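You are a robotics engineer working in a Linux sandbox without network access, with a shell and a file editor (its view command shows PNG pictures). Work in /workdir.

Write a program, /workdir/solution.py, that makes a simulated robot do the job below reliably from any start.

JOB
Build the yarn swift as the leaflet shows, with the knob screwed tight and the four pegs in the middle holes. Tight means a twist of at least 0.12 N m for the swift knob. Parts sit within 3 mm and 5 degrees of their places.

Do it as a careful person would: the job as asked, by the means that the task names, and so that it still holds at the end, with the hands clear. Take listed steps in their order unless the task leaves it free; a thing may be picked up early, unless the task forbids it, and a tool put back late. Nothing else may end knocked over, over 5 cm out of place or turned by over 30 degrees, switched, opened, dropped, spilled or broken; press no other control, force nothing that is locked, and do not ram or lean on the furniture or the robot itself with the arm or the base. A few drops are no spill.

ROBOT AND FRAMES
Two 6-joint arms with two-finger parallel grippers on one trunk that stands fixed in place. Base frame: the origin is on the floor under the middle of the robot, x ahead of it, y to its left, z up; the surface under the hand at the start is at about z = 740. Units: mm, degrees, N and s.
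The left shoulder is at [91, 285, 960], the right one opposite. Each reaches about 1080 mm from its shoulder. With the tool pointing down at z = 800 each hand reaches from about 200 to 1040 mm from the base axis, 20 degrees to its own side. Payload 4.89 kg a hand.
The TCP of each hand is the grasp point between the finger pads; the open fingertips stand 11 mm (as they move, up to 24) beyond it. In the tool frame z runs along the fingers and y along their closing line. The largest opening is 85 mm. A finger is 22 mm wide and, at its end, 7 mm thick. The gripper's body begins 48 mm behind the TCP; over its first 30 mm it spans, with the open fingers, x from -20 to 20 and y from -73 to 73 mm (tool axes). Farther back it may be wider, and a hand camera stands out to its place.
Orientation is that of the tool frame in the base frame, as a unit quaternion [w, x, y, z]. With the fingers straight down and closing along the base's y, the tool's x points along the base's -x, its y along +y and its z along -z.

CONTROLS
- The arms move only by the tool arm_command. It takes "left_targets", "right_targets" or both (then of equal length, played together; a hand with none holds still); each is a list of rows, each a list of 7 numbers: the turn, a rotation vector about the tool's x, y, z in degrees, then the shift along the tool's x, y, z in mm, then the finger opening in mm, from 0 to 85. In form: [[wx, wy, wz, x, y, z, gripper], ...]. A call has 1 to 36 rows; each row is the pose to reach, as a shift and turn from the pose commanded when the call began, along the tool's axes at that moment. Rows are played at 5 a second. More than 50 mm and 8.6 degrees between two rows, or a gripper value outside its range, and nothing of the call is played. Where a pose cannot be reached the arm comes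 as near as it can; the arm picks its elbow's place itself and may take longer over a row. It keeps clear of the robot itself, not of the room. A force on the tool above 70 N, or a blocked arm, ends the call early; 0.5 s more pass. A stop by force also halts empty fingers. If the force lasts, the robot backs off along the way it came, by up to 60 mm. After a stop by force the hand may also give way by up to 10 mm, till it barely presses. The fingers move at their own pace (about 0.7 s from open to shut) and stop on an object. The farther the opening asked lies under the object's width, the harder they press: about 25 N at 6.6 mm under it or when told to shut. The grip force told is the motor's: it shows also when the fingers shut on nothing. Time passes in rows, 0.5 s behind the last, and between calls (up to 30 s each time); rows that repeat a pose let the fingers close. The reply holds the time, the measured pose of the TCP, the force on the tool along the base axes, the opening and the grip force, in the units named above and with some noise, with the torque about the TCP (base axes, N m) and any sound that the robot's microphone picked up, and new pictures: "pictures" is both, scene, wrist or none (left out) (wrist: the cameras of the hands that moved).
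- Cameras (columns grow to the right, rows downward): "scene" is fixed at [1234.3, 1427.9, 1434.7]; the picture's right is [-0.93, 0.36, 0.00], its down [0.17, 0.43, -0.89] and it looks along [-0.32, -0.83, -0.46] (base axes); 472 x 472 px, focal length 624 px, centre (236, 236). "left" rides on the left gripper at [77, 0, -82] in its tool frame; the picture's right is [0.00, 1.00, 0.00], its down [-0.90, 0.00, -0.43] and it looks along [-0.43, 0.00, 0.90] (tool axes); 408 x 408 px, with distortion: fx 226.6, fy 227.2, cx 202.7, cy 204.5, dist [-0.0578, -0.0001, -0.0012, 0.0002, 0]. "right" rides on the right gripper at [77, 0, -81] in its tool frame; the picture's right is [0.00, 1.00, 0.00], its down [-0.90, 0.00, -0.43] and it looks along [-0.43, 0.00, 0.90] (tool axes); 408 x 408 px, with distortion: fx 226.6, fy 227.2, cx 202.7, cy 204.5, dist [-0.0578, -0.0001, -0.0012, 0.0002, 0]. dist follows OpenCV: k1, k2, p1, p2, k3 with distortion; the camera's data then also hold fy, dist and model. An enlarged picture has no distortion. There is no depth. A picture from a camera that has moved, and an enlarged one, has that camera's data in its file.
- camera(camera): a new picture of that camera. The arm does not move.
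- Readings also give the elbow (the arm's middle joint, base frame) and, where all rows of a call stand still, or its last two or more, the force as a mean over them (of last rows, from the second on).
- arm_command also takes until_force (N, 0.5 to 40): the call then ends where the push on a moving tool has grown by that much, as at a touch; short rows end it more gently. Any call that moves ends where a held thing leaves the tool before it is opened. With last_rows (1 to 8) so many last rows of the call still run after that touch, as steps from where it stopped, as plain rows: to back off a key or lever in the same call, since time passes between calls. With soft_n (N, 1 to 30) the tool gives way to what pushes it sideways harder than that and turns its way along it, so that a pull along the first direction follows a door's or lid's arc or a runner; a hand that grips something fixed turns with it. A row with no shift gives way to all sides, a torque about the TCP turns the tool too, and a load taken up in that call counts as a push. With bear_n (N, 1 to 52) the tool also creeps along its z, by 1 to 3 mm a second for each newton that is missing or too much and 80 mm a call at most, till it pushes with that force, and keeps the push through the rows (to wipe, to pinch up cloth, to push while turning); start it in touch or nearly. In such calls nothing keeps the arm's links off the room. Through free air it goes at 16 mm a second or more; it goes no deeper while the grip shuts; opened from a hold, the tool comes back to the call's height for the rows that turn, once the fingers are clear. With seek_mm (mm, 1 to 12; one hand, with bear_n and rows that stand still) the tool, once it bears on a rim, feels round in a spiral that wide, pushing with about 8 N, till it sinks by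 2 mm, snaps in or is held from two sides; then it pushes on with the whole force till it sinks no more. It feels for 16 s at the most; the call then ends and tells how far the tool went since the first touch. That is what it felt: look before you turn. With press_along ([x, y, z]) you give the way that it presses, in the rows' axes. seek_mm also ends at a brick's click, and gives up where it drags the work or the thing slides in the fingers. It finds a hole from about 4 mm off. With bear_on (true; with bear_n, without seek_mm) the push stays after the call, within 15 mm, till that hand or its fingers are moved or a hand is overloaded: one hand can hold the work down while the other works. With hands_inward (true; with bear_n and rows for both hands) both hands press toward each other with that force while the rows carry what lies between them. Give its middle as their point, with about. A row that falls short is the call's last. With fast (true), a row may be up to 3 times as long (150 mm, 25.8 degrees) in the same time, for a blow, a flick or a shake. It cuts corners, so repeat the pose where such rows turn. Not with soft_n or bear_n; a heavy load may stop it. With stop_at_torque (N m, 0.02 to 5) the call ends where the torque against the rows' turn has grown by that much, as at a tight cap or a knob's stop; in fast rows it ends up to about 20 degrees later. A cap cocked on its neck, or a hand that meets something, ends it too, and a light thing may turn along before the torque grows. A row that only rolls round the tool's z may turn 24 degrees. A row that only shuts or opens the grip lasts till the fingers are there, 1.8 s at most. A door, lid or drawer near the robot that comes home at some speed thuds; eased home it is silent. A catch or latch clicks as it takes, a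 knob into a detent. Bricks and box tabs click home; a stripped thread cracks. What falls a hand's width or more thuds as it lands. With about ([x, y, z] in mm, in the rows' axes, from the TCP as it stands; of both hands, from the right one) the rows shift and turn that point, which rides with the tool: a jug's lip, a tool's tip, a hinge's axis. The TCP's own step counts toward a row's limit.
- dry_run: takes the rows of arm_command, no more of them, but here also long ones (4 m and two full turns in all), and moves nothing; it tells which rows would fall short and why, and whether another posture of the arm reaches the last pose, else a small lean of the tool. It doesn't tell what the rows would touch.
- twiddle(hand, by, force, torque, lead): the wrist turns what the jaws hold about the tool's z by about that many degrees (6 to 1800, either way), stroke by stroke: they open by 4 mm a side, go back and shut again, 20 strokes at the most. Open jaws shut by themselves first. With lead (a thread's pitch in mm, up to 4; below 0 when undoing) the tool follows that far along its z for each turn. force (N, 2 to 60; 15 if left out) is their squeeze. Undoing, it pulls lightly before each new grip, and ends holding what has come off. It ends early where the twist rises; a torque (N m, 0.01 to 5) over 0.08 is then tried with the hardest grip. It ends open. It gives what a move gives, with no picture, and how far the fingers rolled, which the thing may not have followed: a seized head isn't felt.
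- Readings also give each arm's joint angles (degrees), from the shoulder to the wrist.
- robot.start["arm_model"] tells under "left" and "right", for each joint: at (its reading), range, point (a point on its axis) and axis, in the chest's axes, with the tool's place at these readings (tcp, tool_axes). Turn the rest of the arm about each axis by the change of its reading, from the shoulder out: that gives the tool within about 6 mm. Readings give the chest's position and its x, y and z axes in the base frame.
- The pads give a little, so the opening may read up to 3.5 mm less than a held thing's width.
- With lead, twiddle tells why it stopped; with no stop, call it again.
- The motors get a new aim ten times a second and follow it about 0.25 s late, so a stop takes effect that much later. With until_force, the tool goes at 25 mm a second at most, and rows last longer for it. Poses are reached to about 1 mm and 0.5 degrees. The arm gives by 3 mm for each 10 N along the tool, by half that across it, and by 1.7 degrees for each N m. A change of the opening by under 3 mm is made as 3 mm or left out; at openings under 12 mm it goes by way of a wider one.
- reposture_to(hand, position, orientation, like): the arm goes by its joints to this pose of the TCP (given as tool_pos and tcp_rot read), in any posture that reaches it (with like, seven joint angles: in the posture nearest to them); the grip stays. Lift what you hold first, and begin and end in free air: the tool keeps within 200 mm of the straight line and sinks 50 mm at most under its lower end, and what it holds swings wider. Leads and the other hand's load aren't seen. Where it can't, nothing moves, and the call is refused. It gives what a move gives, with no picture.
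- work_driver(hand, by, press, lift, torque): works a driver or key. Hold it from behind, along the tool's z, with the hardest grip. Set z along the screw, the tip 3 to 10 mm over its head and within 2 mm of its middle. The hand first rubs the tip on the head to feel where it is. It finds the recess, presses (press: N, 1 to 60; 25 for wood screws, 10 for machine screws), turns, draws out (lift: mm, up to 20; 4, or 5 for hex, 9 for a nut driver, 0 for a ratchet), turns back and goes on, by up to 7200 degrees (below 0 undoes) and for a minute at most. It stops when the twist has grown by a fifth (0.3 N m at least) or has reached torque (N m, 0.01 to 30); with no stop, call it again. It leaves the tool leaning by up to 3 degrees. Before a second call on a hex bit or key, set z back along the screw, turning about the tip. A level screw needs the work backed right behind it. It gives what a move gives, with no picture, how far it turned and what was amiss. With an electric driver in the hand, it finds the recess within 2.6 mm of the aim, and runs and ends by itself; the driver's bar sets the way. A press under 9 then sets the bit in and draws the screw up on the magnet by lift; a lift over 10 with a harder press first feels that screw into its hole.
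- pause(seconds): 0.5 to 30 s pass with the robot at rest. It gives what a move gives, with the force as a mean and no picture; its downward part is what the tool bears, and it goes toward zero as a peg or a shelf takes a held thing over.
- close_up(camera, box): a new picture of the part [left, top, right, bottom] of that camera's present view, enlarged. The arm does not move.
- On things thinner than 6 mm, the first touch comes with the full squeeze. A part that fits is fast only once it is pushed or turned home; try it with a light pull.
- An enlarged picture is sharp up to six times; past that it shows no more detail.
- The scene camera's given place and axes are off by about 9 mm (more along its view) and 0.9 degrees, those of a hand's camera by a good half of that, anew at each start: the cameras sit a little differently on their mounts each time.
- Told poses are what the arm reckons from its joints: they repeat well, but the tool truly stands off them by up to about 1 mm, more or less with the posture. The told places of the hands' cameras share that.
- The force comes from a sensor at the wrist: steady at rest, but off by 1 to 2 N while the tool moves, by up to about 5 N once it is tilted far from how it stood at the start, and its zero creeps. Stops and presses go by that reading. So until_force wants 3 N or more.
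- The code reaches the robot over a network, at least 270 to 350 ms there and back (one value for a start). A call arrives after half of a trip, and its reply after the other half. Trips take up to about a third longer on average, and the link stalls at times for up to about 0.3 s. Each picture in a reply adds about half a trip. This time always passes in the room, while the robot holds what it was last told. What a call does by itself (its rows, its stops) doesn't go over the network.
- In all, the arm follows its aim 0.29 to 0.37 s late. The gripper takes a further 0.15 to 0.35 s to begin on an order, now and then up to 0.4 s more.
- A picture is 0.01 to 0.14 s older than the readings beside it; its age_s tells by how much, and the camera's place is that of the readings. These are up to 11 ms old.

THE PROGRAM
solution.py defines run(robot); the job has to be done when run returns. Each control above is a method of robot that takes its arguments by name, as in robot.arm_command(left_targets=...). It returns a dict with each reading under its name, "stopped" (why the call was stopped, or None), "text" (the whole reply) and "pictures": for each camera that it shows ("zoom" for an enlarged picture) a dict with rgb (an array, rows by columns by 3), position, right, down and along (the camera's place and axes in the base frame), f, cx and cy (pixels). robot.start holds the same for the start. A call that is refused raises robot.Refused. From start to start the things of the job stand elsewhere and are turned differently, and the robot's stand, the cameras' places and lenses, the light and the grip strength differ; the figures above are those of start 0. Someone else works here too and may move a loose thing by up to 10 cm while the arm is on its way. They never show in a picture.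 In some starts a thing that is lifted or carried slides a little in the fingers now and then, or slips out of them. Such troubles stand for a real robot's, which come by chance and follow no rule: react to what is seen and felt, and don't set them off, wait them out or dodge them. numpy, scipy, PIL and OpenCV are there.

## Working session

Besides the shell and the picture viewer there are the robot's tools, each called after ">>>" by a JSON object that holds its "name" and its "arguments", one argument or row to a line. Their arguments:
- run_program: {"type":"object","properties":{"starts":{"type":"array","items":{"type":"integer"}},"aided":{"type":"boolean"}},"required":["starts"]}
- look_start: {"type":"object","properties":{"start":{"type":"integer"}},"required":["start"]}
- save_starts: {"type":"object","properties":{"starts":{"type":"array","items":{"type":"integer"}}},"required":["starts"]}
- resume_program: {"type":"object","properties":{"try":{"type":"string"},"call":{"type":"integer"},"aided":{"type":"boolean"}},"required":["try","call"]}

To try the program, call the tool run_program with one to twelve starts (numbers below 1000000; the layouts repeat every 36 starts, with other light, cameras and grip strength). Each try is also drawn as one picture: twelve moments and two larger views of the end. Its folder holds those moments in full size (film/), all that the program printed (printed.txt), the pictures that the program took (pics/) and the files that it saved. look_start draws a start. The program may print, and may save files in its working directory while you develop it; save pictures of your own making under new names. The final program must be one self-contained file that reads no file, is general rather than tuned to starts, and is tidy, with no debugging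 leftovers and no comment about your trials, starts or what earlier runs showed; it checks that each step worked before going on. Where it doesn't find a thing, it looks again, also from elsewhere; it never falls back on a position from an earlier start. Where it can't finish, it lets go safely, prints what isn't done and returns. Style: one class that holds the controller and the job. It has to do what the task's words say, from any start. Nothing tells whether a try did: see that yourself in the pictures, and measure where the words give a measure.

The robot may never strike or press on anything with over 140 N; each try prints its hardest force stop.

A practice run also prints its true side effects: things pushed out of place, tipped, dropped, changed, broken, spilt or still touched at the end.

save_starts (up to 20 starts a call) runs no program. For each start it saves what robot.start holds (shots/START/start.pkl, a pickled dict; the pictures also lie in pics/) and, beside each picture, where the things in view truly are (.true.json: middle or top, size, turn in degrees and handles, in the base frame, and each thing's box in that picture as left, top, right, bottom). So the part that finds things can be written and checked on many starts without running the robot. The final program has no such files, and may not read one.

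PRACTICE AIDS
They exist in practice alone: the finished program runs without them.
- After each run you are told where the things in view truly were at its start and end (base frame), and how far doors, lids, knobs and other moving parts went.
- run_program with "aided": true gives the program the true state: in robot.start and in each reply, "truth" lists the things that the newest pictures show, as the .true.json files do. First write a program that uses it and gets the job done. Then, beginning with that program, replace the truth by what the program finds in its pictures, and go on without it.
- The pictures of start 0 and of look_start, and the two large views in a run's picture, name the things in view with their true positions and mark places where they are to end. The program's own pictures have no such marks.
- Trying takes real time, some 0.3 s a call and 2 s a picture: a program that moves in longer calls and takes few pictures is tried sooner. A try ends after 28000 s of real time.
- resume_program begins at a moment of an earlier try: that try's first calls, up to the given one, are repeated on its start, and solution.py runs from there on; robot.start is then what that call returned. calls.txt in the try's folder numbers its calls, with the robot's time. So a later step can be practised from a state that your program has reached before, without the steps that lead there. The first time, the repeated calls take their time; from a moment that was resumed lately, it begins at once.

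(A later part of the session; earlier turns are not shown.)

```bash
cd /workdir; ls runs/055_start127 runs/055_start127/pics | head -150 | tr '\n' ' '; grep -n "def " src/d_job.py | head -80
```

```text
runs/055_start127: calls.txt film film.png pics printed.txt solution.py  runs/055_start127/pics: 000_left.json 000_left.png 000_right.json 000_right.png 000_scene.json 000_scene.png 005_left.json 005_left.png 008_left.json 008_left.png 010_left.json 010_left.png 014_left.json 014_left.png 015_zoom.json 015_zoom.png 018_left.json 018_left.png 019_zoom.json 019_zoom.png 021_left.json 021_left.png 023_zoom.json 023_zoom.png 025_left.json 025_left.png 026_zoom.json 026_zoom.png 029_left.json 029_left.png 030_zoom.json 030_zoom.png 034_left.json 034_left.png 036_left.json 036_left.png 037_zoom.json 037_zoom.png 042_left.json 042_left.png 043_zoom.json 043_zoom.png 053_left.json 053_left.png 054_zoom.json 054_zoom.png 055_zoom.json 055_zoom.png 073_left.json 073_left.png 077_left.json 077_left.png 078_zoom.json 078_zoom.png 079_zoom.json 079_zoom.png 083_left.json 083_left.png 084_zoom.json 084_zoom.png 085_zoom.json 085_zoom.png 087_left.json 087_left.png 091_left.json 091_left.png 109_left.json 109_left.png 110_zoom.json 110_zoom.png 111_zoom.json 111_zoom.png 115_left.json 115_left.png 130_left.json 130_left.png 131_zoom.json 131_zoom.png 132_zoom.json 132_zoom.png 136_left.json 136_left.png 144_left.json 144_left.png 145_zoom.json 145_zoom.png 155_left.json 155_left.png 157_left.json 157_left.png 158_zoom.json 158_zoom.png 162_left.json 162_left.png 171_left.json 171_left.png 172_zoom.json 172_zoom.png 182_left.json 182_left.png 184_left.json 184_left.png 185_zoom.json 185_zoom.png 189_left.json 189_left.png 190_zoom.json 190_zoom.png 199_left.json 199_left.png 200_zoom.json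 200_zoom.png 201_zoom.json 201_zoom.png 210_left.json 210_left.png 211_zoom.json 211_zoom.png 212_zoom.json 212_zoom.png 215_left.json 215_left.png 216_zoom.json 216_zoom.png 220_left.json 220_left.png 221_zoom.json 221_zoom.png 225_left.json 225_left.png 228_left.json 228_left.png 230_zoom.json 230_zoom.png 231_zoom.json 231_zoom.png 234_left.json 234_left.png 235_zoom.json 235_zoom.png 237_left.json 4:    def look_down(self, point, height=400, side=1):
21:    def sweep(self):
26:    def overviews(self, last=None, height=380):
36:    def take_stock(self, pic):
50:    def on_support(self, pic, thing, within):
58:    def base_on_table(self, pic):
62:    def find_base(self):
70:    def find_swift(self):
80:    def arms_on_seat(self, pic):
85:    def note_swift(self, p, turn=0):
92:    def note_arm(self, arm):
98:    def hole(self, kind, side):
103:    def note_leaflet(self, pic):
118:    def get_bearings(self):
138:    def sight_in(self):
160:    def reconcile(self, sightings):
162:        def misfit(x):
176:    def beside_the_cross(self):
180:    def site_cost(self, centre):
187:    def make_room(self):
227:    def fetch_disc(self, kind):
239:    def take_disc(self, disc, first):
268:    def find_disc(self, kind):
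288:    def loose_arms(self, pic):
298:    def find_arm_on_edge(self, first, flat):
311:    def find_arm(self, kind):
343:    def arm_hold(self, arm, side, offset, roll, lean):
354:    def in_reach(self, arm):
357:    def best_arm_hold(self, arm, offsets, rolls, leans, points=None):
363:    def take_arm(self, arm, hold):
381:    def fetch_arm(self, kind):
407:    def arm_distance(self, arm, other):
411:    def shifted(self, arm, across, along, turn=0):
417:    def nearer_place(self, arm, ground):
429:    def free_place(self, arm, wanted=None):
452:    def shift_arm(self, arm, place):
470:    def holding_arm(self, middle, attitude):
474:    def lay_flat(self, arm, kind):
489:    def turn_over(self):
494:        def left(roll, back=0):
498:        def right(back=0):
522:    def check_load(self, pic):
539:    def fit_built_arms(self, pic):
543:    def check_spindle(self, pic):
561:    def line_up(self, yaws):
587:    def slide_on(self):
603:    def height_on_spindle(self, kind):
615:    def along_arms(self):
621:    def go_over_spindle(self, height):
628:    def fit_disc(self, kind, again):
648:    def note_built(self, kind, R=np.eye(3)):
652:    def cross_costs(self, centre, yaws, mate=None):
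673:    def arm_ways(self):
680:    def arm_is_on(self, kind):
694:    def fit_arm(self, kind, again):
712:    def start_knob(self):
723:    def screw_knob(self, again):
756:    def peg_lean(self, hole):
766:    def fetch_peg(self, lean):
797:    def measure_fallen(self, thing, first):
814:    def find_fallen_peg(self):
830:    def side_hold(self, thing, station, side, angle, turn=0):
844:    def best_side_hold(self, thing, manners, points):
854:    def take_from_side(self, thing, hold):
865:    def open_mat(self, thing):
876:    def set_aside(self, spots, handy=lambda place: True):
892:    def pushes(self, thing, body, on_table):
911:    def turn_cross(self, thing):
920:        def swung(p, attitude, angle):
939:    def drag(self, disc, on_table):
958:    def reach_in(self, p, attitude, gap=0):
965:    def nudge(self, thing):
989:    def right_disc(self, disc):
1005:    def fetch_fallen_peg(self, lean):
1027:    def check_peg(self, pic):
1029:        def trial(peg, slide=0, roll=0, pitch=0):
1043:    def aim_peg(self, hole):
1070:    def lower_peg(self, point, yaw):
1080:    def insert_peg(self, hole, yaw):
1093:    def peg_stands(self, pic, hole):
```

View /workdir/runs/055_start127/film.png

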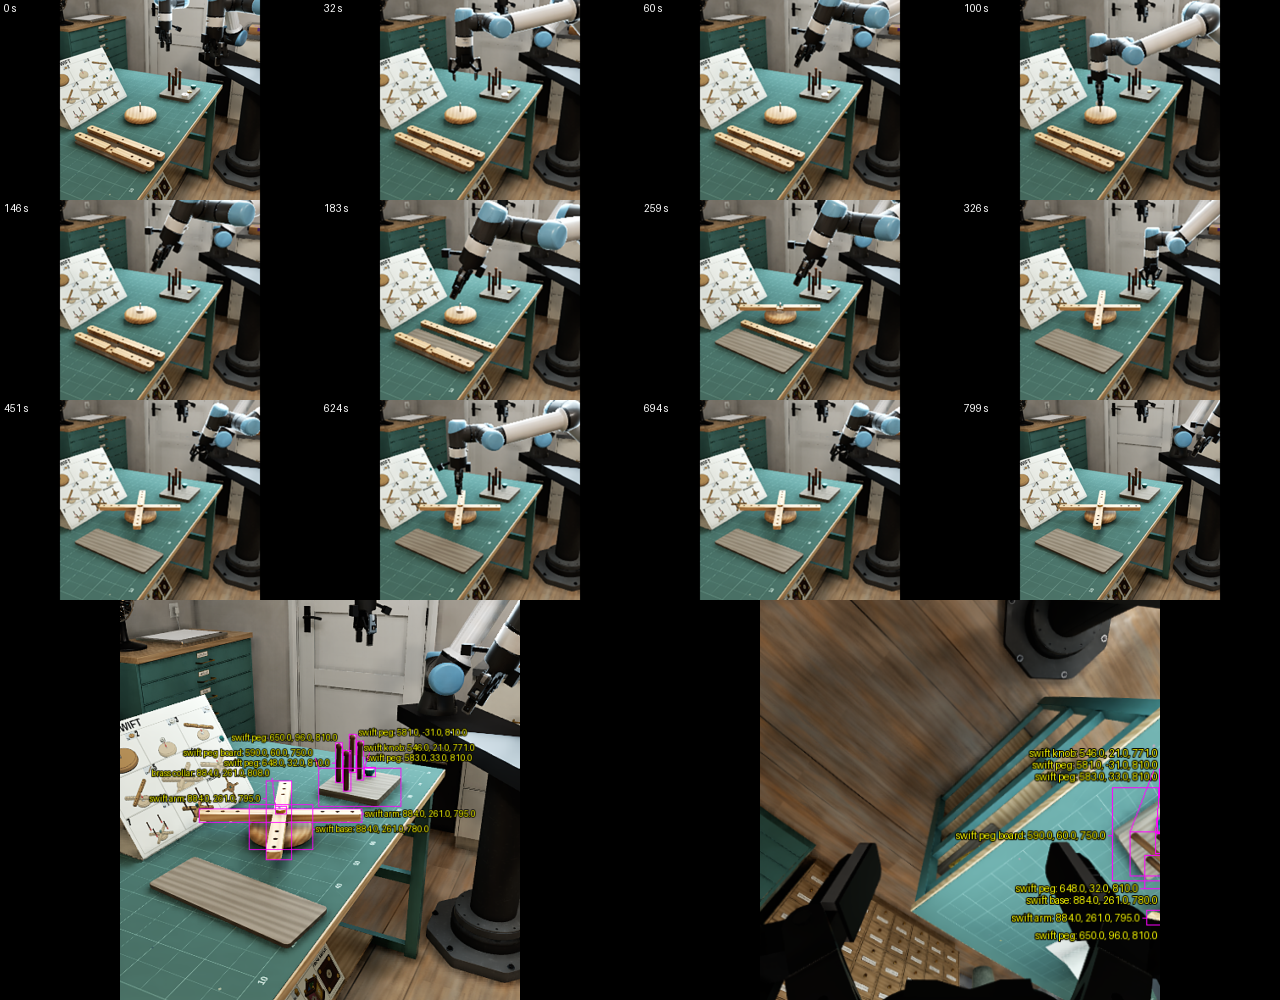

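```bash
cd /workdir; sed -n 1,58p src/d_job.py; sed -n 224,287p src/d_job.py; sed -n 215,300p runs/055_start127/calls.txt | awk '{printf "%s %s %s | ",$1,$2,$4}'
```

```text
    # ------------------------------------------------------------------ looking about

    def look_down(self, point, height=400, side=1):
        """A picture from straight over a point, or from as near to that as the arm gets."""
        point = np.array([max(point[0], self.shoulder[0] + 300), point[1], self.table + height])
        inward = self.heading(self.bearing(self.shoulder - point))
        for pull in sorted(range(-150, 900, 15), key=abs):
            for twist in (135, 150):
                attitude = np.array([self.pan(point) + side * twist, 0, 25])
                eye = point + pull * inward + 0.2 * height * self.heading(attitude[0])
                p = eye - self.axes(attitude) @ self.EYE
                attitude = self.posture(p, attitude, 5)
                if attitude is not None:
                    self.travel(p, attitude)
                    if not self.held:
                        self.set_fingers(85)
                    return self.look()
        raise RuntimeError('the arm cannot get over the table')

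    def sweep(self):
        """Places from which the camera covers the table in front of the left arm."""
        rows = ((470, -25), (690, -8), (900, 8), (830, -28), (620, -48), (600, 22), (900, 28))
        return [self.shoulder + far * self.heading(way) for far, way in rows]

    def overviews(self, last=None, height=380):
        """Pictures over the place where a thing was last seen, then round it, then of the whole table."""
        if last is not None:
            yield self.look_down(last.p, height)
            yield self.look_down(last.p, 410, -1)
            for way in (0, 120, 240):
                yield self.look_down(last.p + 140 * self.heading(self.pan(last.p) + way + 60))
        for point in self.sweep():
            yield self.look_down(point)

    def take_stock(self, pic):
        """Notes the small parts that a picture shows. Returns the pegs in their board among them."""
        for kind in ('bush', 'collar', 'knob'):
            if kind not in self.built:
                for disc in self.spot_discs(pic, kind)[:1]:
                    if disc.match > 0.75:
                        self.loose[kind] = self.on_support(pic, disc, 15)
        others = [(self.base, 90)] * bool(self.base) + [(peg, 45) for peg in self.seated.values()]
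        found = [peg for peg in self.spot_pegs(pic) if all(self.apart(peg, other) > far for other, far in others)]
        missed = [peg for peg in self.pegs if all(self.apart(peg, other) > 25 for other in found)]
        left = 4 - len(self.seated)
        self.pegs = found[:left] + (missed if len(found) < left else [])
        return found[:left]

    def on_support(self, pic, thing, within):
        """The thing moved along its line of sight onto the nearest thing that it can lie on."""
        height = self.SIZE[thing.kind][2] * UP
        z = min((self.table + s for s in self.SUPPORTS), key=lambda z: abs(z - thing.p[2]))
        if abs(z - thing.p[2]) > within or self.tilt(thing) > 1:
            return thing
        return self.thing(thing.kind, self.at_height(pic, thing.p + height, z + height[2]) - height, thing.R)

    def base_on_table(self, pic):

    # ------------------------------------------------------------------ fetching parts

    def fetch_disc(self, kind):
        """Finds the bush, collar or knob, stands it up if it has fallen over, and takes it from above."""
        for _ in range(5):
            disc, pic = self.find_disc(kind)
            if self.tilt(disc) > 1:
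                self.right_disc(disc)
            else:
                self.take_disc(disc, pic)
            if self.held:
                return
        raise RuntimeError(f'the {kind} cannot be picked up')

    def take_disc(self, disc, first):
        kind, offers = disc.kind, []
        _, width, height = self.SIZE[kind]
        for yaw, lean in itertools.product(range(0, 360, 10), (0, 15, 30)):
            along = self.axes((yaw, 0, lean))[:, 2]
            sink = 1.5 + max(height - 16, 0) + 11 * np.sin(np.radians(lean))
            p = disc.p + sink * UP - self.fingertip(width) * along + 0.35 * height * along * [1, 1, 0]
            offers.append((2 * lean, p, (yaw, 0, lean)))
        choice = self.best_pose(offers, width + 16, self.obstacles(disc), 45)
        if not choice:
            self.nudge(disc)
            return
        p, attitude = choice
        aslant = kind == 'knob' and attitude[2] > 0    # the knob can be turned only if it is held square
        spots = self.open_mat(disc) if aslant else None
        self.set_fingers(width + 16)
        self.travel(p + 45 * UP, attitude)
        close = self.enlarge(self.look(), disc.p + height * UP, width / 2 + 12)
        near = self.fit([(close, kind)], disc, (5, 5, 3, 0, 0, 0), 10)
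        if near.match < 0.7:
            raise RuntimeError(f'the {kind} is no longer where it was')
        both = self.fit([(first, kind), (close, kind)], near, (5, 5, 5, 0, 0, 0), 2)
        near = self.on_support(close, both if both.match > 0.6 else near, 3)
        near = self.fit([(close, kind)], near, (2, 2, 0, 0, 0, 0), 2)
        self.take(near, p + near.p - disc.p, attitude)
        self.lift(35, pace=15, rest=0)
        if aslant:
            self.set_aside(spots)

    def find_disc(self, kind):
        """The bush, collar or knob, and the close-up that showed it."""
        _, width, height = self.SIZE[kind]
        for pic in self.overviews(self.loose.get(kind), 330):
            self.take_stock(pic)
            for disc in self.disc_guesses(pic, kind):
                close = self.enlarge(pic, disc.p + height * UP, width)
                flat = self.fit([(close, kind)], disc, (5, 5, 10, 0, 0, 0), 4)
                if kind == 'knob' or flat.match < 0.78:
                    fallen = self.fit_fallen_disc(close, disc)
                    if self.tilt(fallen) > 8 and fallen.match > max(0.65, flat.match * (self.tilt(fallen) < 135)):
                        fallen = self.measure_fallen(fallen, close)
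                        if fallen:
                            return fallen, close
                        break
                if flat.match >= 0.78 and -12 < flat.p[2] - self.table < 85:
                    self.loose[kind] = self.on_support(close, flat, 6)
                    return self.loose[kind], close
        raise RuntimeError(f'the {kind} is nowhere to be seen')

215 442.6 arm_command | 216 443.0 camera | 217 443.7 close_up | 218 444.3 close_up | 219 448.2 arm_command | 220 450.2 arm_command | 221 450.6 camera | 222 451.9 close_up | 223 459.6 arm_command | 224 459.9 camera | 225 462.9 arm_command | 226 463.3 camera | 227 465.7 arm_command | 228 471.0 arm_command | 229 475.6 arm_command | 230 477.4 arm_command | 231 477.8 camera | 232 478.3 close_up | 233 482.0 arm_command | 234 483.3 arm_command | 235 488.5 arm_command | 236 493.5 arm_command | 237 495.1 arm_command | 238 497.2 arm_command | 239 497.6 camera | 240 501.4 arm_command | 241 503.6 arm_command | 242 503.9 camera | 243 504.6 close_up | 244 505.2 close_up | 245 509.1 arm_command | 246 511.2 arm_command | 247 511.6 camera | 248 512.8 close_up | 249 520.1 arm_command | 250 520.5 camera | 251 523.5 arm_command | 252 523.9 camera | 253 526.2 arm_command | 254 531.6 arm_command | 255 536.2 arm_command | 256 538.0 arm_command | 257 538.3 camera | 258 538.9 close_up | 259 542.5 arm_command | 260 543.9 arm_command | 261 549.0 arm_command | 262 554.0 arm_command | 263 555.6 arm_command | 264 557.6 arm_command | 265 558.0 camera | 266 561.5 arm_command | 267 563.7 arm_command | 268 564.0 camera | 269 564.8 close_up | 270 565.4 close_up | 271 569.3 arm_command | 272 571.5 arm_command | 273 571.8 camera | 274 573.1 close_up | 275 580.5 arm_command | 276 580.9 camera | 277 583.9 arm_command | 278 584.2 camera |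 279 586.4 arm_command | 280 591.8 arm_command | 281 596.4 arm_command | 282 598.1 arm_command | 283 598.5 camera | 284 599.0 close_up | 285 602.7 arm_command | 286 604.0 arm_command | 287 609.2 arm_command | 288 614.2 arm_command | 289 615.8 arm_command | 290 618.0 arm_command | 291 618.3 camera | 292 622.0 arm_command | 293 624.0 arm_command | 294 624.4 camera | 295 625.2 close_up | 296 625.8 close_up | 297 629.6 arm_command | 298 631.8 arm_command | 299 632.2 camera | 300 633.3 close_up | 
```

```bash
cd /workdir; grep -n "def " src/b_sight.py; cat off.py
```

```text
5:    def heading(yaw):
9:    def bearing(vector):
13:    def turned(yaw, tilt=0):
17:    def axes(attitude):
22:    def ring(radius, height, x=0.0, count=48):
27:    def corners(box):
31:    def fingertip(gap):
35:    def thing(self, kind, p, R=np.eye(3)):
38:    def pointing(self, kind, p, down):
43:    def arm_along(self, kind, middle, way):
48:    def apart(thing, other):
52:    def tilt(thing):
55:    def box(self, kind):
60:    def middle(self, thing):
63:    def in_hand(self):
68:    def note_in_hand(self, thing):
74:    def look(self):
77:    def enlarge(self, pic, point, radius):
85:    def prepared(self, pic):
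92:    def camera(self, pic, mount=None):
98:    def project(self, pic, points, mount=None):
112:    def scale(self, pic, point):
117:    def at_height(self, pic, point, z):
122:    def unhidden(self, pic, with_load=True):
140:    def under_cross(self, pic, points):
150:    def sample(image, uv):
154:    def plan_view(self, pic, z, pitch):
165:    def outline(self, pic, kind, p, R, mount=None, held=False):
199:    def edge_image(pic, kind):
205:    def best_shift(image, uv, normal, reach):
219:    def edges(self, image, uv, normal, reach):
236:    def fit(self, views, thing, spread, slack, held=False, calibrate=False):
247:        def state(x):
253:        def misfit(x, targets):
259:        def pieces(x):
294:    def disc_means(image, pitch, inner, outer, sectors=1):
304:    def peaks(score, grid, apart, floor, count):
309:    def round_spots(self, pic, kind, z, count):
327:    def tinted_spots(self, pic, kind, z, count):
339:    def spot_base(self, pic):
353:    def spot_discs(self, pic, kind):
363:    def disc_guesses(self, pic, kind):
370:    def fit_fallen_disc(self, pic, disc):
381:    def dark_wood(pic):
386:    def peg_spots(self, pic, z, downs, on_table=None):
420:    def spot_pegs(self, pic):
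432:    def past(self, pic, things):
436:    def past_pegs(self, pic):
439:    def fit_fallen_peg(self, pic, peg, thorough=False):
447:    def range_peg(self, pics, peg):
459:    def spot_fallen_pegs(self, pic):
475:    def showing(self, peg):
479:    def arm_guesses(self, pic, z):
504:    def spot_arms(self, pic, z):
520:    def notch_side(self, pic, arm):
532:    def spot_arms_on_edge(self, pic):
549:    def notch_to_the_left(self, pic, arm):
560:    def ground(self, pic):
577:    def depth_in(ground, mask):
581:        def at(points):
"""offline harness: a builder without robot"""
import pickle,json,sys
exec(open('final.py').read())
from mont import mont
def mk(s=0):
    st=pickle.load(open(f'shots/{s}/start.pkl','rb'))
    return SwiftBuilder(Record(start=st))
def things(s):
    out={}
    for c in('scene','left','right'):
        for t in json.load(open(f'shots/{s}/pics/000_{c}.true.json'))['things']:
            out[(t['name'],tuple(t['centre']))]=t
    return list(out.values())
def dev(run):
    d=pickle.load(open(f'runs/{run}/dev.pkl','rb')); b=mk(); b.mount=d['mount']; b.table=d['table']
    for p in d['pics']:
        p['rgb']=cv2.imdecode(p['rgb'],1); p['smooth']=cv2.GaussianBlur(p['rgb'].astype(np.float32),(0,0),0.8)
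    return b,d
def draw(b,pic,kind,t,im=None,held=False,k=1,col=(255,0,255)):
    im=cv2.resize(pic['rgb'],None,fx=k,fy=k,interpolation=cv2.INTER_CUBIC) if im is None else im
    for _,uv,_ in b.outline(pic,kind,t.p,t.R,held=held):
        for u,v in ((uv+.5)*k-.5).round().astype(int):
            if 0<=v<im.shape[0] and 0<=u<im.shape[1]: im[v,u]=col
    return im
def fitpic(b,d,i):
    f=d['fits'][i]; b.mount=f['mount']; out=[]
    for pid,kind in f['views']:
        p=d['pics'][pid]; im=draw(b,p,kind,f['thing'],held=f['kw'].get('held',False),col=(0,255,255))
        im=draw(b,p,kind,f['res'],im,held=f['kw'].get('held',False))
        cv2.putText(im,f"#{i} p{pid} {kind} {f['match']:.2f}",(3,14),0,0.5,(255,255,0),1); out.append(im)
    return out
```

```bash
cd /workdir; export OMP_NUM_THREADS=1 OPENBLAS_NUM_THREADS=1; cat mont.py; ls runs/055_start127/pics/*.png | sed 's#.*/##' | awk -F_ '$1>=180 && $1<=262' | tr '\n' ' '; python3 - <<'E'
import cv2,glob,numpy as np
fs=[f for f in sorted(glob.glob('runs/055_start127/pics/*.png')) if 205<=int(f.split('/')[-1][:3])<=262]
ims=[]
for f in fs[:20]:
    im=cv2.resize(cv2.imread(f),(300,300),interpolation=cv2.INTER_AREA); cv2.putText(im,f.split('/')[-1],(3,14),0,0.5,(0,255,255),1); ims.append(im)
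while len(ims)%5: ims.append(ims[0]*0)
cv2.imwrite('tmp/m.png',np.vstack([np.hstack(ims[i:i+5]) for i in range(0,len(ims),5)]))
E
sed -n 122,148p src/b_sight.py; sed -n 309,379p src/b_sight.py
```

```text
import sys
from PIL import Image, ImageDraw
def mont(files,out,cols=3,size=None,label=True):
    ims=[Image.open(f).convert('RGB') if isinstance(f,str) else Image.fromarray(f) for f in files]
    if size: ims=[i.resize((size,int(size*i.height/i.width)),Image.LANCZOS) for i in ims]
    w=max(i.width for i in ims);h=max(i.height for i in ims)
    rows=(len(ims)+cols-1)//cols
    M=Image.new('RGB',(w*cols,h*rows))
    for k,i in enumerate(ims):
        if label and isinstance(files[k],str):
            d=ImageDraw.Draw(i); t='/'.join(files[k].split('/')[-3:]); d.rectangle([0,0,6*len(t)+4,12],fill=(0,0,0)); d.text((2,0),t,fill=(255,255,0))
        M.paste(i,((k%cols)*w,(k//cols)*h))
    M.save(out)
if __name__=='__main__':
    mont(sys.argv[4:],sys.argv[1],int(sys.argv[2]),int(sys.argv[3]) or None)
182_left.png 184_left.png 185_zoom.png 189_left.png 190_zoom.png 199_left.png 200_zoom.png 201_zoom.png 210_left.png 211_zoom.png 212_zoom.png 215_left.png 216_zoom.png 220_left.png 221_zoom.png 225_left.png 228_left.png 230_zoom.png 231_zoom.png 234_left.png 235_zoom.png 237_left.png 239_left.png 245_left.png 246_zoom.png 254_left.png 257_left.png 258_zoom.png 259_zoom.png 262_left.png     def unhidden(self, pic, with_load=True):
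        """Mask of the pixels that neither the hand nor its load covers."""
        p, R = pic['pose']
        half, tip = pic['gap'] / 2, self.fingertip(pic['gap'])
        finger = self.corners([(-11.5, 11.5), (half, half + 14), (tip - 39, tip + 0.5)])
        links = np.vstack([self.corners([(-14, 19), (half + 3, half + 24), (tip - 39, tip - 42)]),
                           self.corners([(-14, 20), (max(half - 20, 6), half + 36), (-52, -60)])])
        palm = self.corners([(-15, 15), (0, 45), (-52, -60)])
        clouds = [p + (c * [1, side, 1]) @ R.T for c in (finger, links, palm) for side in (1, -1)]
        if with_load and pic['load']:
            load = pic['load']
            cloud = self.corners(self.box(load.kind))
            clouds.append(load.p + np.vstack([cloud * [k, 1, 1] for k in (1, 0.6, 0.3)]) @ load.R.T)
        mask = np.ones(pic['rgb'].shape[:2], np.uint8)
        for cloud in clouds + pic.get('covers', []):
            cv2.fillConvexPoly(mask, cv2.convexHull(self.project(pic, cloud).round().astype(np.int32)), 0)
        return cv2.erode(mask, np.ones((5, 5), np.uint8), borderValue=0)

    def under_cross(self, pic, points):
        """Which of these points the arms on the spindle hide."""
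        hidden = np.zeros(len(points), bool)
        for arm, level in itertools.product(filter(None, map(self.built.get, self.ARMS)), (0, 18)):
            local, eye = (points - arm.p) @ arm.R, (self.camera(pic)[0] - arm.p) @ arm.R
            share = (level - local[:, 2:]) / (eye[2] - local[:, 2:])
            hidden |= (share[:, 0] > 0) & (abs(local + share * (eye - local))[:, :2] < (192, 18)).all(1)
        return hidden

    def round_spots(self, pic, kind, z, count):
        """Middles of the likeliest pale round patches of this part's size at height z."""
        radius = self.SIZE[kind][0] / 2
        pitch = radius / 7
        grid, colour, seen = self.plan_view(pic, z, pitch)
        colour = np.sqrt(colour + 10)
        inside = self.disc_means(colour, pitch, 0.55 * radius, 0.9 * radius, 8)
        around = self.disc_means(colour, pitch, 1.12 * radius, 1.45 * radius, 8)
        r, g, _ = np.moveaxis(inside ** 2, 3, 0)
        pale = (r > 0.88 * g) & (r > 100)
        score = np.sort(np.linalg.norm(around - inside, axis=3) * pale, 0)[2:5].mean(0)
        score -= 0.7 * np.linalg.norm(inside.std(0), axis=2) + (pale.sum(0) < 7) * 9
        if kind != 'base':
            bore = inside.mean(0) - self.disc_means(colour, pitch, 0, 3.5)[0]
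            score += np.minimum(bore.mean(2), 3) * (score > 0)
        score *= self.disc_means(seen.astype(np.float32), pitch, 0, 1.3 * radius)[0] > 0.85
        return self.peaks(score, grid, 9, 0.5, count)

    def tinted_spots(self, pic, kind, z, count):
        """Middles of the small patches at height z that stand out most by this part's colour, whatever their shape."""
        _, width, height = self.SIZE[kind]
        pitch = width / 14
        grid, colour, seen = self.plan_view(pic, z, pitch)
        r, g, b = np.moveaxis(np.sqrt(colour + 10), 2, 0)
        tint = {'knob': (g + b) / 2 - r, 'collar': g - b, 'bush': np.minimum(r, b) - 10}[kind]
        around = np.sort(self.disc_means(tint, pitch, 0.65 * width, 0.9 * width, 8), 0)[-2]
        score = self.disc_means(tint, pitch, 0, 0.6 * height)[0] - np.maximum(around, 1)
        score *= self.disc_means(seen.astype(np.float32), pitch, 0, 0.65 * width)[0] > 0.85
        return self.peaks(score, grid, 13, 0.75, count)

    def spot_base(self, pic):
        """The base, as far from the camera as its size in the picture suggests; or None."""
        for spot in self.round_spots(pic, 'base', self.table + 28, 3):
            fits = []
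            for higher in (0, 7, -7, 14, -14, 21, -21, 28, -28):
                guess = self.thing('base', self.at_height(pic, spot, spot[2] + higher) - 28 * UP)
                fits.append(self.fit([(pic, 'base')], guess, (20, 20, 8, 0, 0, 0), 15))
                if fits[-1].match > 0.8:
                    break
            base = max(fits, key=lambda fit: fit.match)
            if base.match > 0.55 and abs(base.p[2] - self.table) < 40:
                return base
        return None

    def spot_discs(self, pic, kind):
        """Bushes, collars or knobs that the picture seems to show lying flat, the likeliest first."""
        height, found = self.SIZE[kind][2], []
        spots = self.tinted_spots if kind == 'knob' else self.round_spots
        for spot in spots(pic, kind, self.table + 12 + height, 4):
            disc = self.fit([(pic, kind)], self.thing(kind, spot - height * UP), (8, 8, 10, 0, 0, 0), 6)
            if disc.match > 0.6 and -20 < disc.p[2] - self.table < 85:
                found.append(disc)
        return found

    def disc_guesses(self, pic, kind):
        """Where to look closer for a bush, collar or knob: at those that seem flat, then at patches of its colour."""
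        flat = self.spot_discs(pic, kind)
        patches = [self.thing(kind, spot - self.SIZE[kind][2] / 2 * UP)
                   for spot in self.tinted_spots(pic, kind, self.table + 22, 3)]
        return flat + [patch for patch in patches if all(self.apart(patch, disc) > 20 for disc in flat)]

    def fit_fallen_disc(self, pic, disc):
        """The best fit of a bush, collar or knob that leans or lies tipped over about where this one is."""
        fits = []
        for tilt in (55, 90, 180) if disc.kind == 'knob' else (25, 55, 90):
            for way in range(0, 360, 30 if tilt < 180 else 360):
                guess = self.thing(disc.kind, disc.p, self.turned(way, tilt))
                guess.p += self.middle(disc) - self.middle(guess)
                fits.append(self.fit([(pic, 'fallen ' + disc.kind)], guess, (8, 8, 8, 10, 10, 0), 10))
        return max(fits, key=lambda fit: fit.match * fit.worth)
```

View /workdir/tmp/m.png

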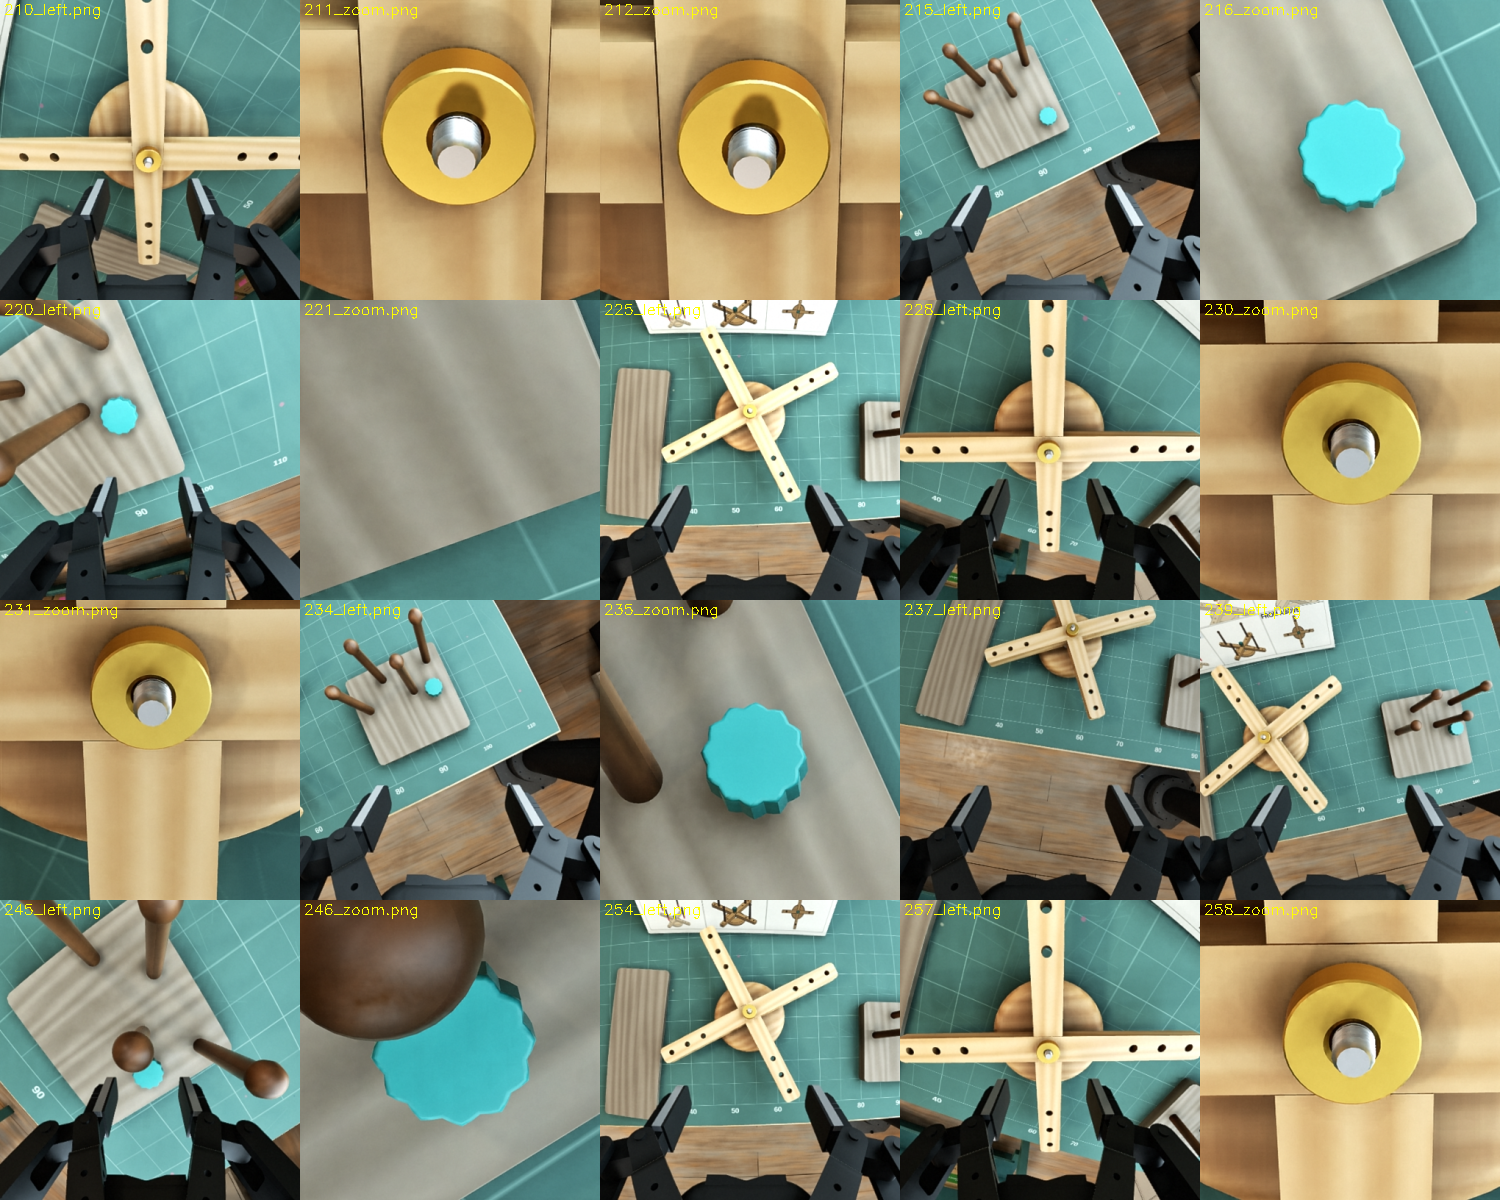

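```bash
cd /workdir; sed -n 74,91p src/b_sight.py; sed -n 165,197p src/b_sight.py; sed -n 236,292p src/b_sight.py; grep -n "def " src/c_move.py; python3 - <<'E'
import re
s=open('/workdir/src/c_move.py').read()
for n in ('best_pose','awkwardness','obstacles','cloud','take','clearance'):
    m=re.search(r'    def '+n+r'\(.*?(?=\n\n    (?:def |@|# ---)|\n*\Z)',s,re.S)
    if m: print(m.group(0)+'\n')
E
```

```text
    def look(self):
        return self.prepared(self.robot.camera(camera='left')['pictures']['left'])

    def enlarge(self, pic, point, radius):
        """A close-up of the ball of this radius round a point of the present view."""
        size = len(pic['rgb'])
        half = float(np.clip(radius * self.scale(pic, point), 34, 130))
        u, v = np.clip(self.project(pic, point), half, size - half)
        box = [int(round(edge)) for edge in (u - half, v - half, u + half, v + half)]
        return self.prepared(self.robot.close_up(camera='left', box=box)['pictures']['zoom'])

    def prepared(self, pic):
        """The picture with what belongs to it: camera axes, hand pose, opening and load."""
        u, _, vt = np.linalg.svd(np.array([pic['right'], pic['down'], pic['along']], float))
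        return dict(pic, axes=u @ vt, pose=self.pose(), gap=self.gap(),
                    load=self.in_hand() if self.held else None,
                    smooth=cv2.GaussianBlur(pic['rgb'].astype(np.float32), (0, 0), 0.8))

    def outline(self, pic, kind, p, R, mount=None, held=False):
        """The visible outline, piece by piece, as (points in the thing's frame, pixels, normals)."""
        loops, hulls = [], []
        clouds = [np.vstack([self.ring(r, z, count=120 if r > 30 else 40) for r, z in solid])
                  for solid in self.SOLIDS.get(kind, ())]
        for cloud in [self.corners(self.box(kind))] if kind == 'arm on edge' else clouds:
            uv = self.project(pic, p + cloud @ R.T, mount).astype(np.float32)
            order = cv2.convexHull(uv, returnPoints=False)[:, 0]
            hulls.append(uv[order])
            order = np.r_[order, order[0]]
            way = np.r_[0, np.cumsum(np.linalg.norm(np.diff(uv[order], axis=0), axis=1))]
            at = np.linspace(0, way[-1], int(np.clip(way[-1] / 2, 24, 110)), endpoint=False)
            loops.append(np.stack([np.interp(at, way, column) for column in cloud[order].T], 1))
        eye_height = (self.camera(pic, mount)[0] - p) @ R[:, 2]
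        loops += [self.ring(r, z, x, 72 if r > 9 else 24) for x, r, z in self.RIMS.get(kind, ())
                  if (eye_height > z) == (z > 0)]
        mask, pieces = self.unhidden(pic, not held), []
        for index, points in enumerate(loops):
            uv = self.project(pic, p + points @ R.T, mount)
            along = np.roll(uv, -1, 0) - np.roll(uv, 1, 0)
            normal = along[:, ::-1] * [1, -1] / (np.linalg.norm(along, axis=1)[:, None] + 1e-9)
            keep = self.sample(mask, uv[None])[0] > 0
            if kind == 'peg' and not held or 'fallen' in kind:
                keep &= ~self.under_cross(pic, p + points @ R.T)
            for other, hull in enumerate(hulls):
                if other != index < len(hulls):
                    keep &= [cv2.pointPolygonTest(hull, tuple(map(float, q)), True) < -1 for q in uv]
            if keep.sum() >= 8:
                pieces.append((points[keep], uv[keep], normal[keep]))
        if pieces and 'arm' not in kind:
            pieces = [tuple(np.vstack(part) for part in zip(*pieces))]
        return pieces

    def fit(self, views, thing, spread, slack, held=False, calibrate=False):
        """Lays a thing's outline on one or more views, each a (picture, kind of outline).

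        spread tells how far it may lie off (x, y, z and the turns about them, in its own frame),
        slack how far the first, coarse search goes. The answer also holds the share of the outline
        that lies on edges (match, of the worst view), how many pieces of it do (pieces), and the
        length that does, weighted by that share (worth).
        """
        spread = np.r_[spread, np.array([6, 6, 6, 0.7, 0.7, 0.7]) * calibrate]
        free = np.flatnonzero(spread)

        def state(x):
            change = np.zeros(12)
            change[free] = x * spread[free]
            turn = Rotation.from_rotvec(change[3:6], degrees=True).as_matrix()
            return thing.p + thing.R @ change[:3], thing.R @ turn, self.mount + change[6:]

        def misfit(x, targets):
            p, R, mount = state(x)
            gaps = [((self.project(pic, p + points @ R.T, mount) - goal) * normal).sum(1)
                    for pic, points, goal, normal in targets]
            return np.concatenate([g / np.sqrt(1 + abs(g) / 0.6) for g in gaps] + [x])

        def pieces(x):
            for view, (pic, kind) in enumerate(views):
                for piece in self.outline(pic, kind, *state(x), held):
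                    yield (view, pic, self.edge_image(pic, kind), self.scale(pic, thing.p), *piece)

        x = np.zeros(len(free))
        for stage in range(0 if slack else 1, 5):
            targets = []
            for _, pic, image, scale, points, uv, normal in pieces(x):
                if stage == 0:
                    shift = self.best_shift(image, uv, normal, int(min(slack * scale, 110)) + 1)
                    targets.append((pic, points, uv + shift, normal))
                    continue
                reach = max(2.0, min(scale * (1.6, 1.0, 0.7, 0.5)[stage - 1], 10))
                offset, found = self.edges(image, uv, normal, reach)
                targets.append((pic, points[found], (uv + offset[:, None] * normal)[found], normal[found]))
            if len(free):
                x = least_squares(misfit, x, args=(targets,), max_nfev=15).x
        hits, good, length = [[] for _ in views], 0, 0
        for view, _, image, scale, _, uv, normal in pieces(x):
            near = max(0.8, scale * (0.8 if thing.kind == 'knob' else 0.35))
            offset, found = self.edges(image, uv, normal, 2 * near + 0.5)
            if thing.kind in ('peg', 'arm', *self.ARMS) and found.any():
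                offset -= np.clip(np.median(offset[found]), -1.2, 1.2)    # blur makes dark things look smaller
            hit = found & (abs(offset) < near)
            hits[view] += list(hit)
            good += hit.mean() > 0.55
            length += np.linalg.norm(np.diff(uv, axis=0), axis=1).clip(0, 9)[hit[1:]].sum() / scale
        p, R, mount = state(x)
        match = min(np.mean(hit) if len(hit) >= 16 else 0 for hit in hits)
        return Record(kind=thing.kind, p=p, R=R, mount=mount, match=match, pieces=good, worth=match * length)

    # ------------------------------------------------------------------ finding things

4:    def pose(self):
8:    def gap(self):
11:    def attitude(self):
17:    def pan(self, point):
22:    def wrist(self, p, attitude):
29:    def reach(self, p, attitude):
35:    def posture(self, p, attitude, spare=0):
43:    def command(self, rows, **options):
61:    def grips(self, kind):
66:    def move(self, p=None, attitude=None, pace=40, rest=2, **options):
84:    def lift(self, height, **options):
87:    def settle(self, p, attitude):
95:    def set_fingers(self, opening):
100:    def move_right(self, p, attitude, opening):
111:    def park_right_hand(self):
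114:    def cloud(self, thing):
127:    def obstacles(self, *besides):
134:    def box_distance(points, box):
138:    def clearance(self, p, attitude, gap, points, load=None):
161:    def nearer(self, p, pull):
167:    def route(self, p, attitude):
191:    def poses_along(stops):
197:    def travel(self, p, attitude):
204:    def awkwardness(self, p, attitude, gap, points, headroom):
213:    def best_pose(self, offers, gap, points, headroom):
224:    def carrying(self, p, yaw):
230:    def take(self, thing, p, attitude, short=4):
253:    def release(self, back=45):
261:    def put_down(self, p, attitude):
272:    def put_back(self):
276:    def draw_out(self):
280:        def room(way):
    def best_pose(self, offers, gap, points, headroom):
        """Of offers (cost, place, attitude, ...) the cheapest that is in reach and has room, or None."""
        best, least, yaw = None, np.inf, self.attitude()[0]
        for cost, p, attitude, *rest in offers:
            attitude = self.posture(p, attitude) if cost < least else None
            if attitude is not None:
                cost += abs(attitude[0] - yaw) / 90 + self.awkwardness(p, attitude, gap, points, headroom)
                if cost < least:
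                    best, least = (p, attitude, *rest), cost
        return best

    def awkwardness(self, p, attitude, gap, points, headroom):
        """What speaks against a pose: little reach to spare, little room. Infinite if it cannot be done."""
        if self.posture(p, attitude) is None or self.reach(p + headroom * UP, attitude) < 0:
            return np.inf
        room = self.clearance(p, attitude, gap, points)
        if room <= 0:
            return np.inf
        return max(12 - self.reach(p, attitude), 0) / 6 + 1.5 * max(14 - room, 0) + 50 * (room < 3)

    def obstacles(self, *besides):
        """Points on all that is known to stand about."""
        things = (self.base, *self.built.values(), *self.loose.values(), *self.pegs, *self.seated.values())
        clouds = [self.cloud(thing) for thing in things if thing and all(thing is not other for other in besides)]
        return np.vstack([self.leaflet, *self.bumps, *clouds])

    def cloud(self, thing):
        """Points on a thing's surface."""
        length, width, height = self.SIZE[thing.kind]
        if thing.kind == 'peg':
            points = np.vstack([self.ring(9, z, count=6) for z in np.arange(8, -self.SHOULDER, -10)])
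        elif 'arm' in thing.kind:
            points = self.corners([np.linspace(-190, 190, 48), (-width / 2, 0, width / 2), (0, height)])
        else:
            points = np.vstack([self.ring(k * length / 2, height, count=length // 3) for k in (0.5, 1)])
        if thing.kind == 'base':
            points = np.vstack([points, self.ring(76, 12), np.outer(np.arange(40, self.SPINDLE + 1, 8), UP)])
        return thing.p + points @ thing.R.T

    def take(self, thing, p, attitude, short=4):
        """From just over a thing: goes down round it, or so much short of that, shuts, and notes how it lies."""
        self.settle(np.r_[p[:2], self.pose()[0][2]], attitude)
        if self.move(p, attitude, pace=5, until_force=5):
            if self.pose()[0][2] > p[2] + short:
                tips = self.corners([(-6, 6), (-self.gap() / 2 - 4, self.gap() / 2 + 4), [self.fingertip(self.gap())]])
                self.bumps.append(self.pose()[0] + tips @ self.pose()[1].T)
                raise RuntimeError(f'the fingers met something beside the {thing.kind}')
            self.lift(1)
        self.set_fingers(0)
        if not self.grips(thing.kind):
            self.set_fingers(self.SIZE[thing.kind][1] + 16)
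            raise RuntimeError(f'the fingers missed the {thing.kind}')
        self.note_in_hand(thing)
        # The pads centre the thing and square it to themselves.
        middle = self.held.p + self.held.R[:, 2] * self.SIZE[thing.kind][2] / 2
        up = self.held.R[:, 2] * [1, 0, 1]
        up /= np.linalg.norm(up)
        self.held.R = np.column_stack([np.cross([0, -1, 0], up), [0, -1, 0], up])
        self.held.p = middle * [1, 0, 1] - up * self.SIZE[thing.kind][2] / 2
        self.taken_at = self.pose()[0], self.attitude()
        self.loose.pop(thing.kind, None)

    def clearance(self, p, attitude, gap, points, load=None):
        """How near the hand and wrist, and the load if one is given, come to the points and the table."""
        R = self.axes(attitude)
        half, tip = gap / 2, self.fingertip(gap)
        knuckles = min(half + 53, 73)
        body = [((-20, 20), (-knuckles, knuckles), (-105, -45)), ((-39, 39), (0, 39), (-300, -90)),
                ((-54, 0), (0, 17), (-120, -84)), ((0, 98), (0, 16), (-125, -79))]
        fingers = [((-11, 11), (half, half + 8), (tip - 39, tip)), ((-11, 11), (half, half + 14), (tip - 39, tip - 6)),
                   ((-16, 16), (half, half + 26), (tip - 55, tip - 33))]
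        local = (points[np.linalg.norm(points - p, axis=1) < 330] - p) @ R
        folded = np.column_stack([local[:, 0], abs(local[:, 1]), local[:, 2]])
        room = min(self.box_distance(folded, box) for box in body + fingers)
        room = min(room, p[2] - self.table - 5 + min((self.corners(box) @ R[2]).min() for box in body))
        wrist, pan = self.wrist(p, attitude)
        if wrist[2] < self.table + 260:
            axle = ((0, 0), (0, 140), (0, 0))
            room = min(room, self.box_distance((points - wrist) @ self.turned(pan), axle) - 62)
        if load:
            lowest = p[2] + ((load.p + self.corners(self.box(load.kind)) @ load.R.T) @ R[2]).min()
            room = min(room, self.box_distance((local - load.p) @ load.R, self.box(load.kind)),
                       max(lowest - self.table - 15, 8))
        return room
```

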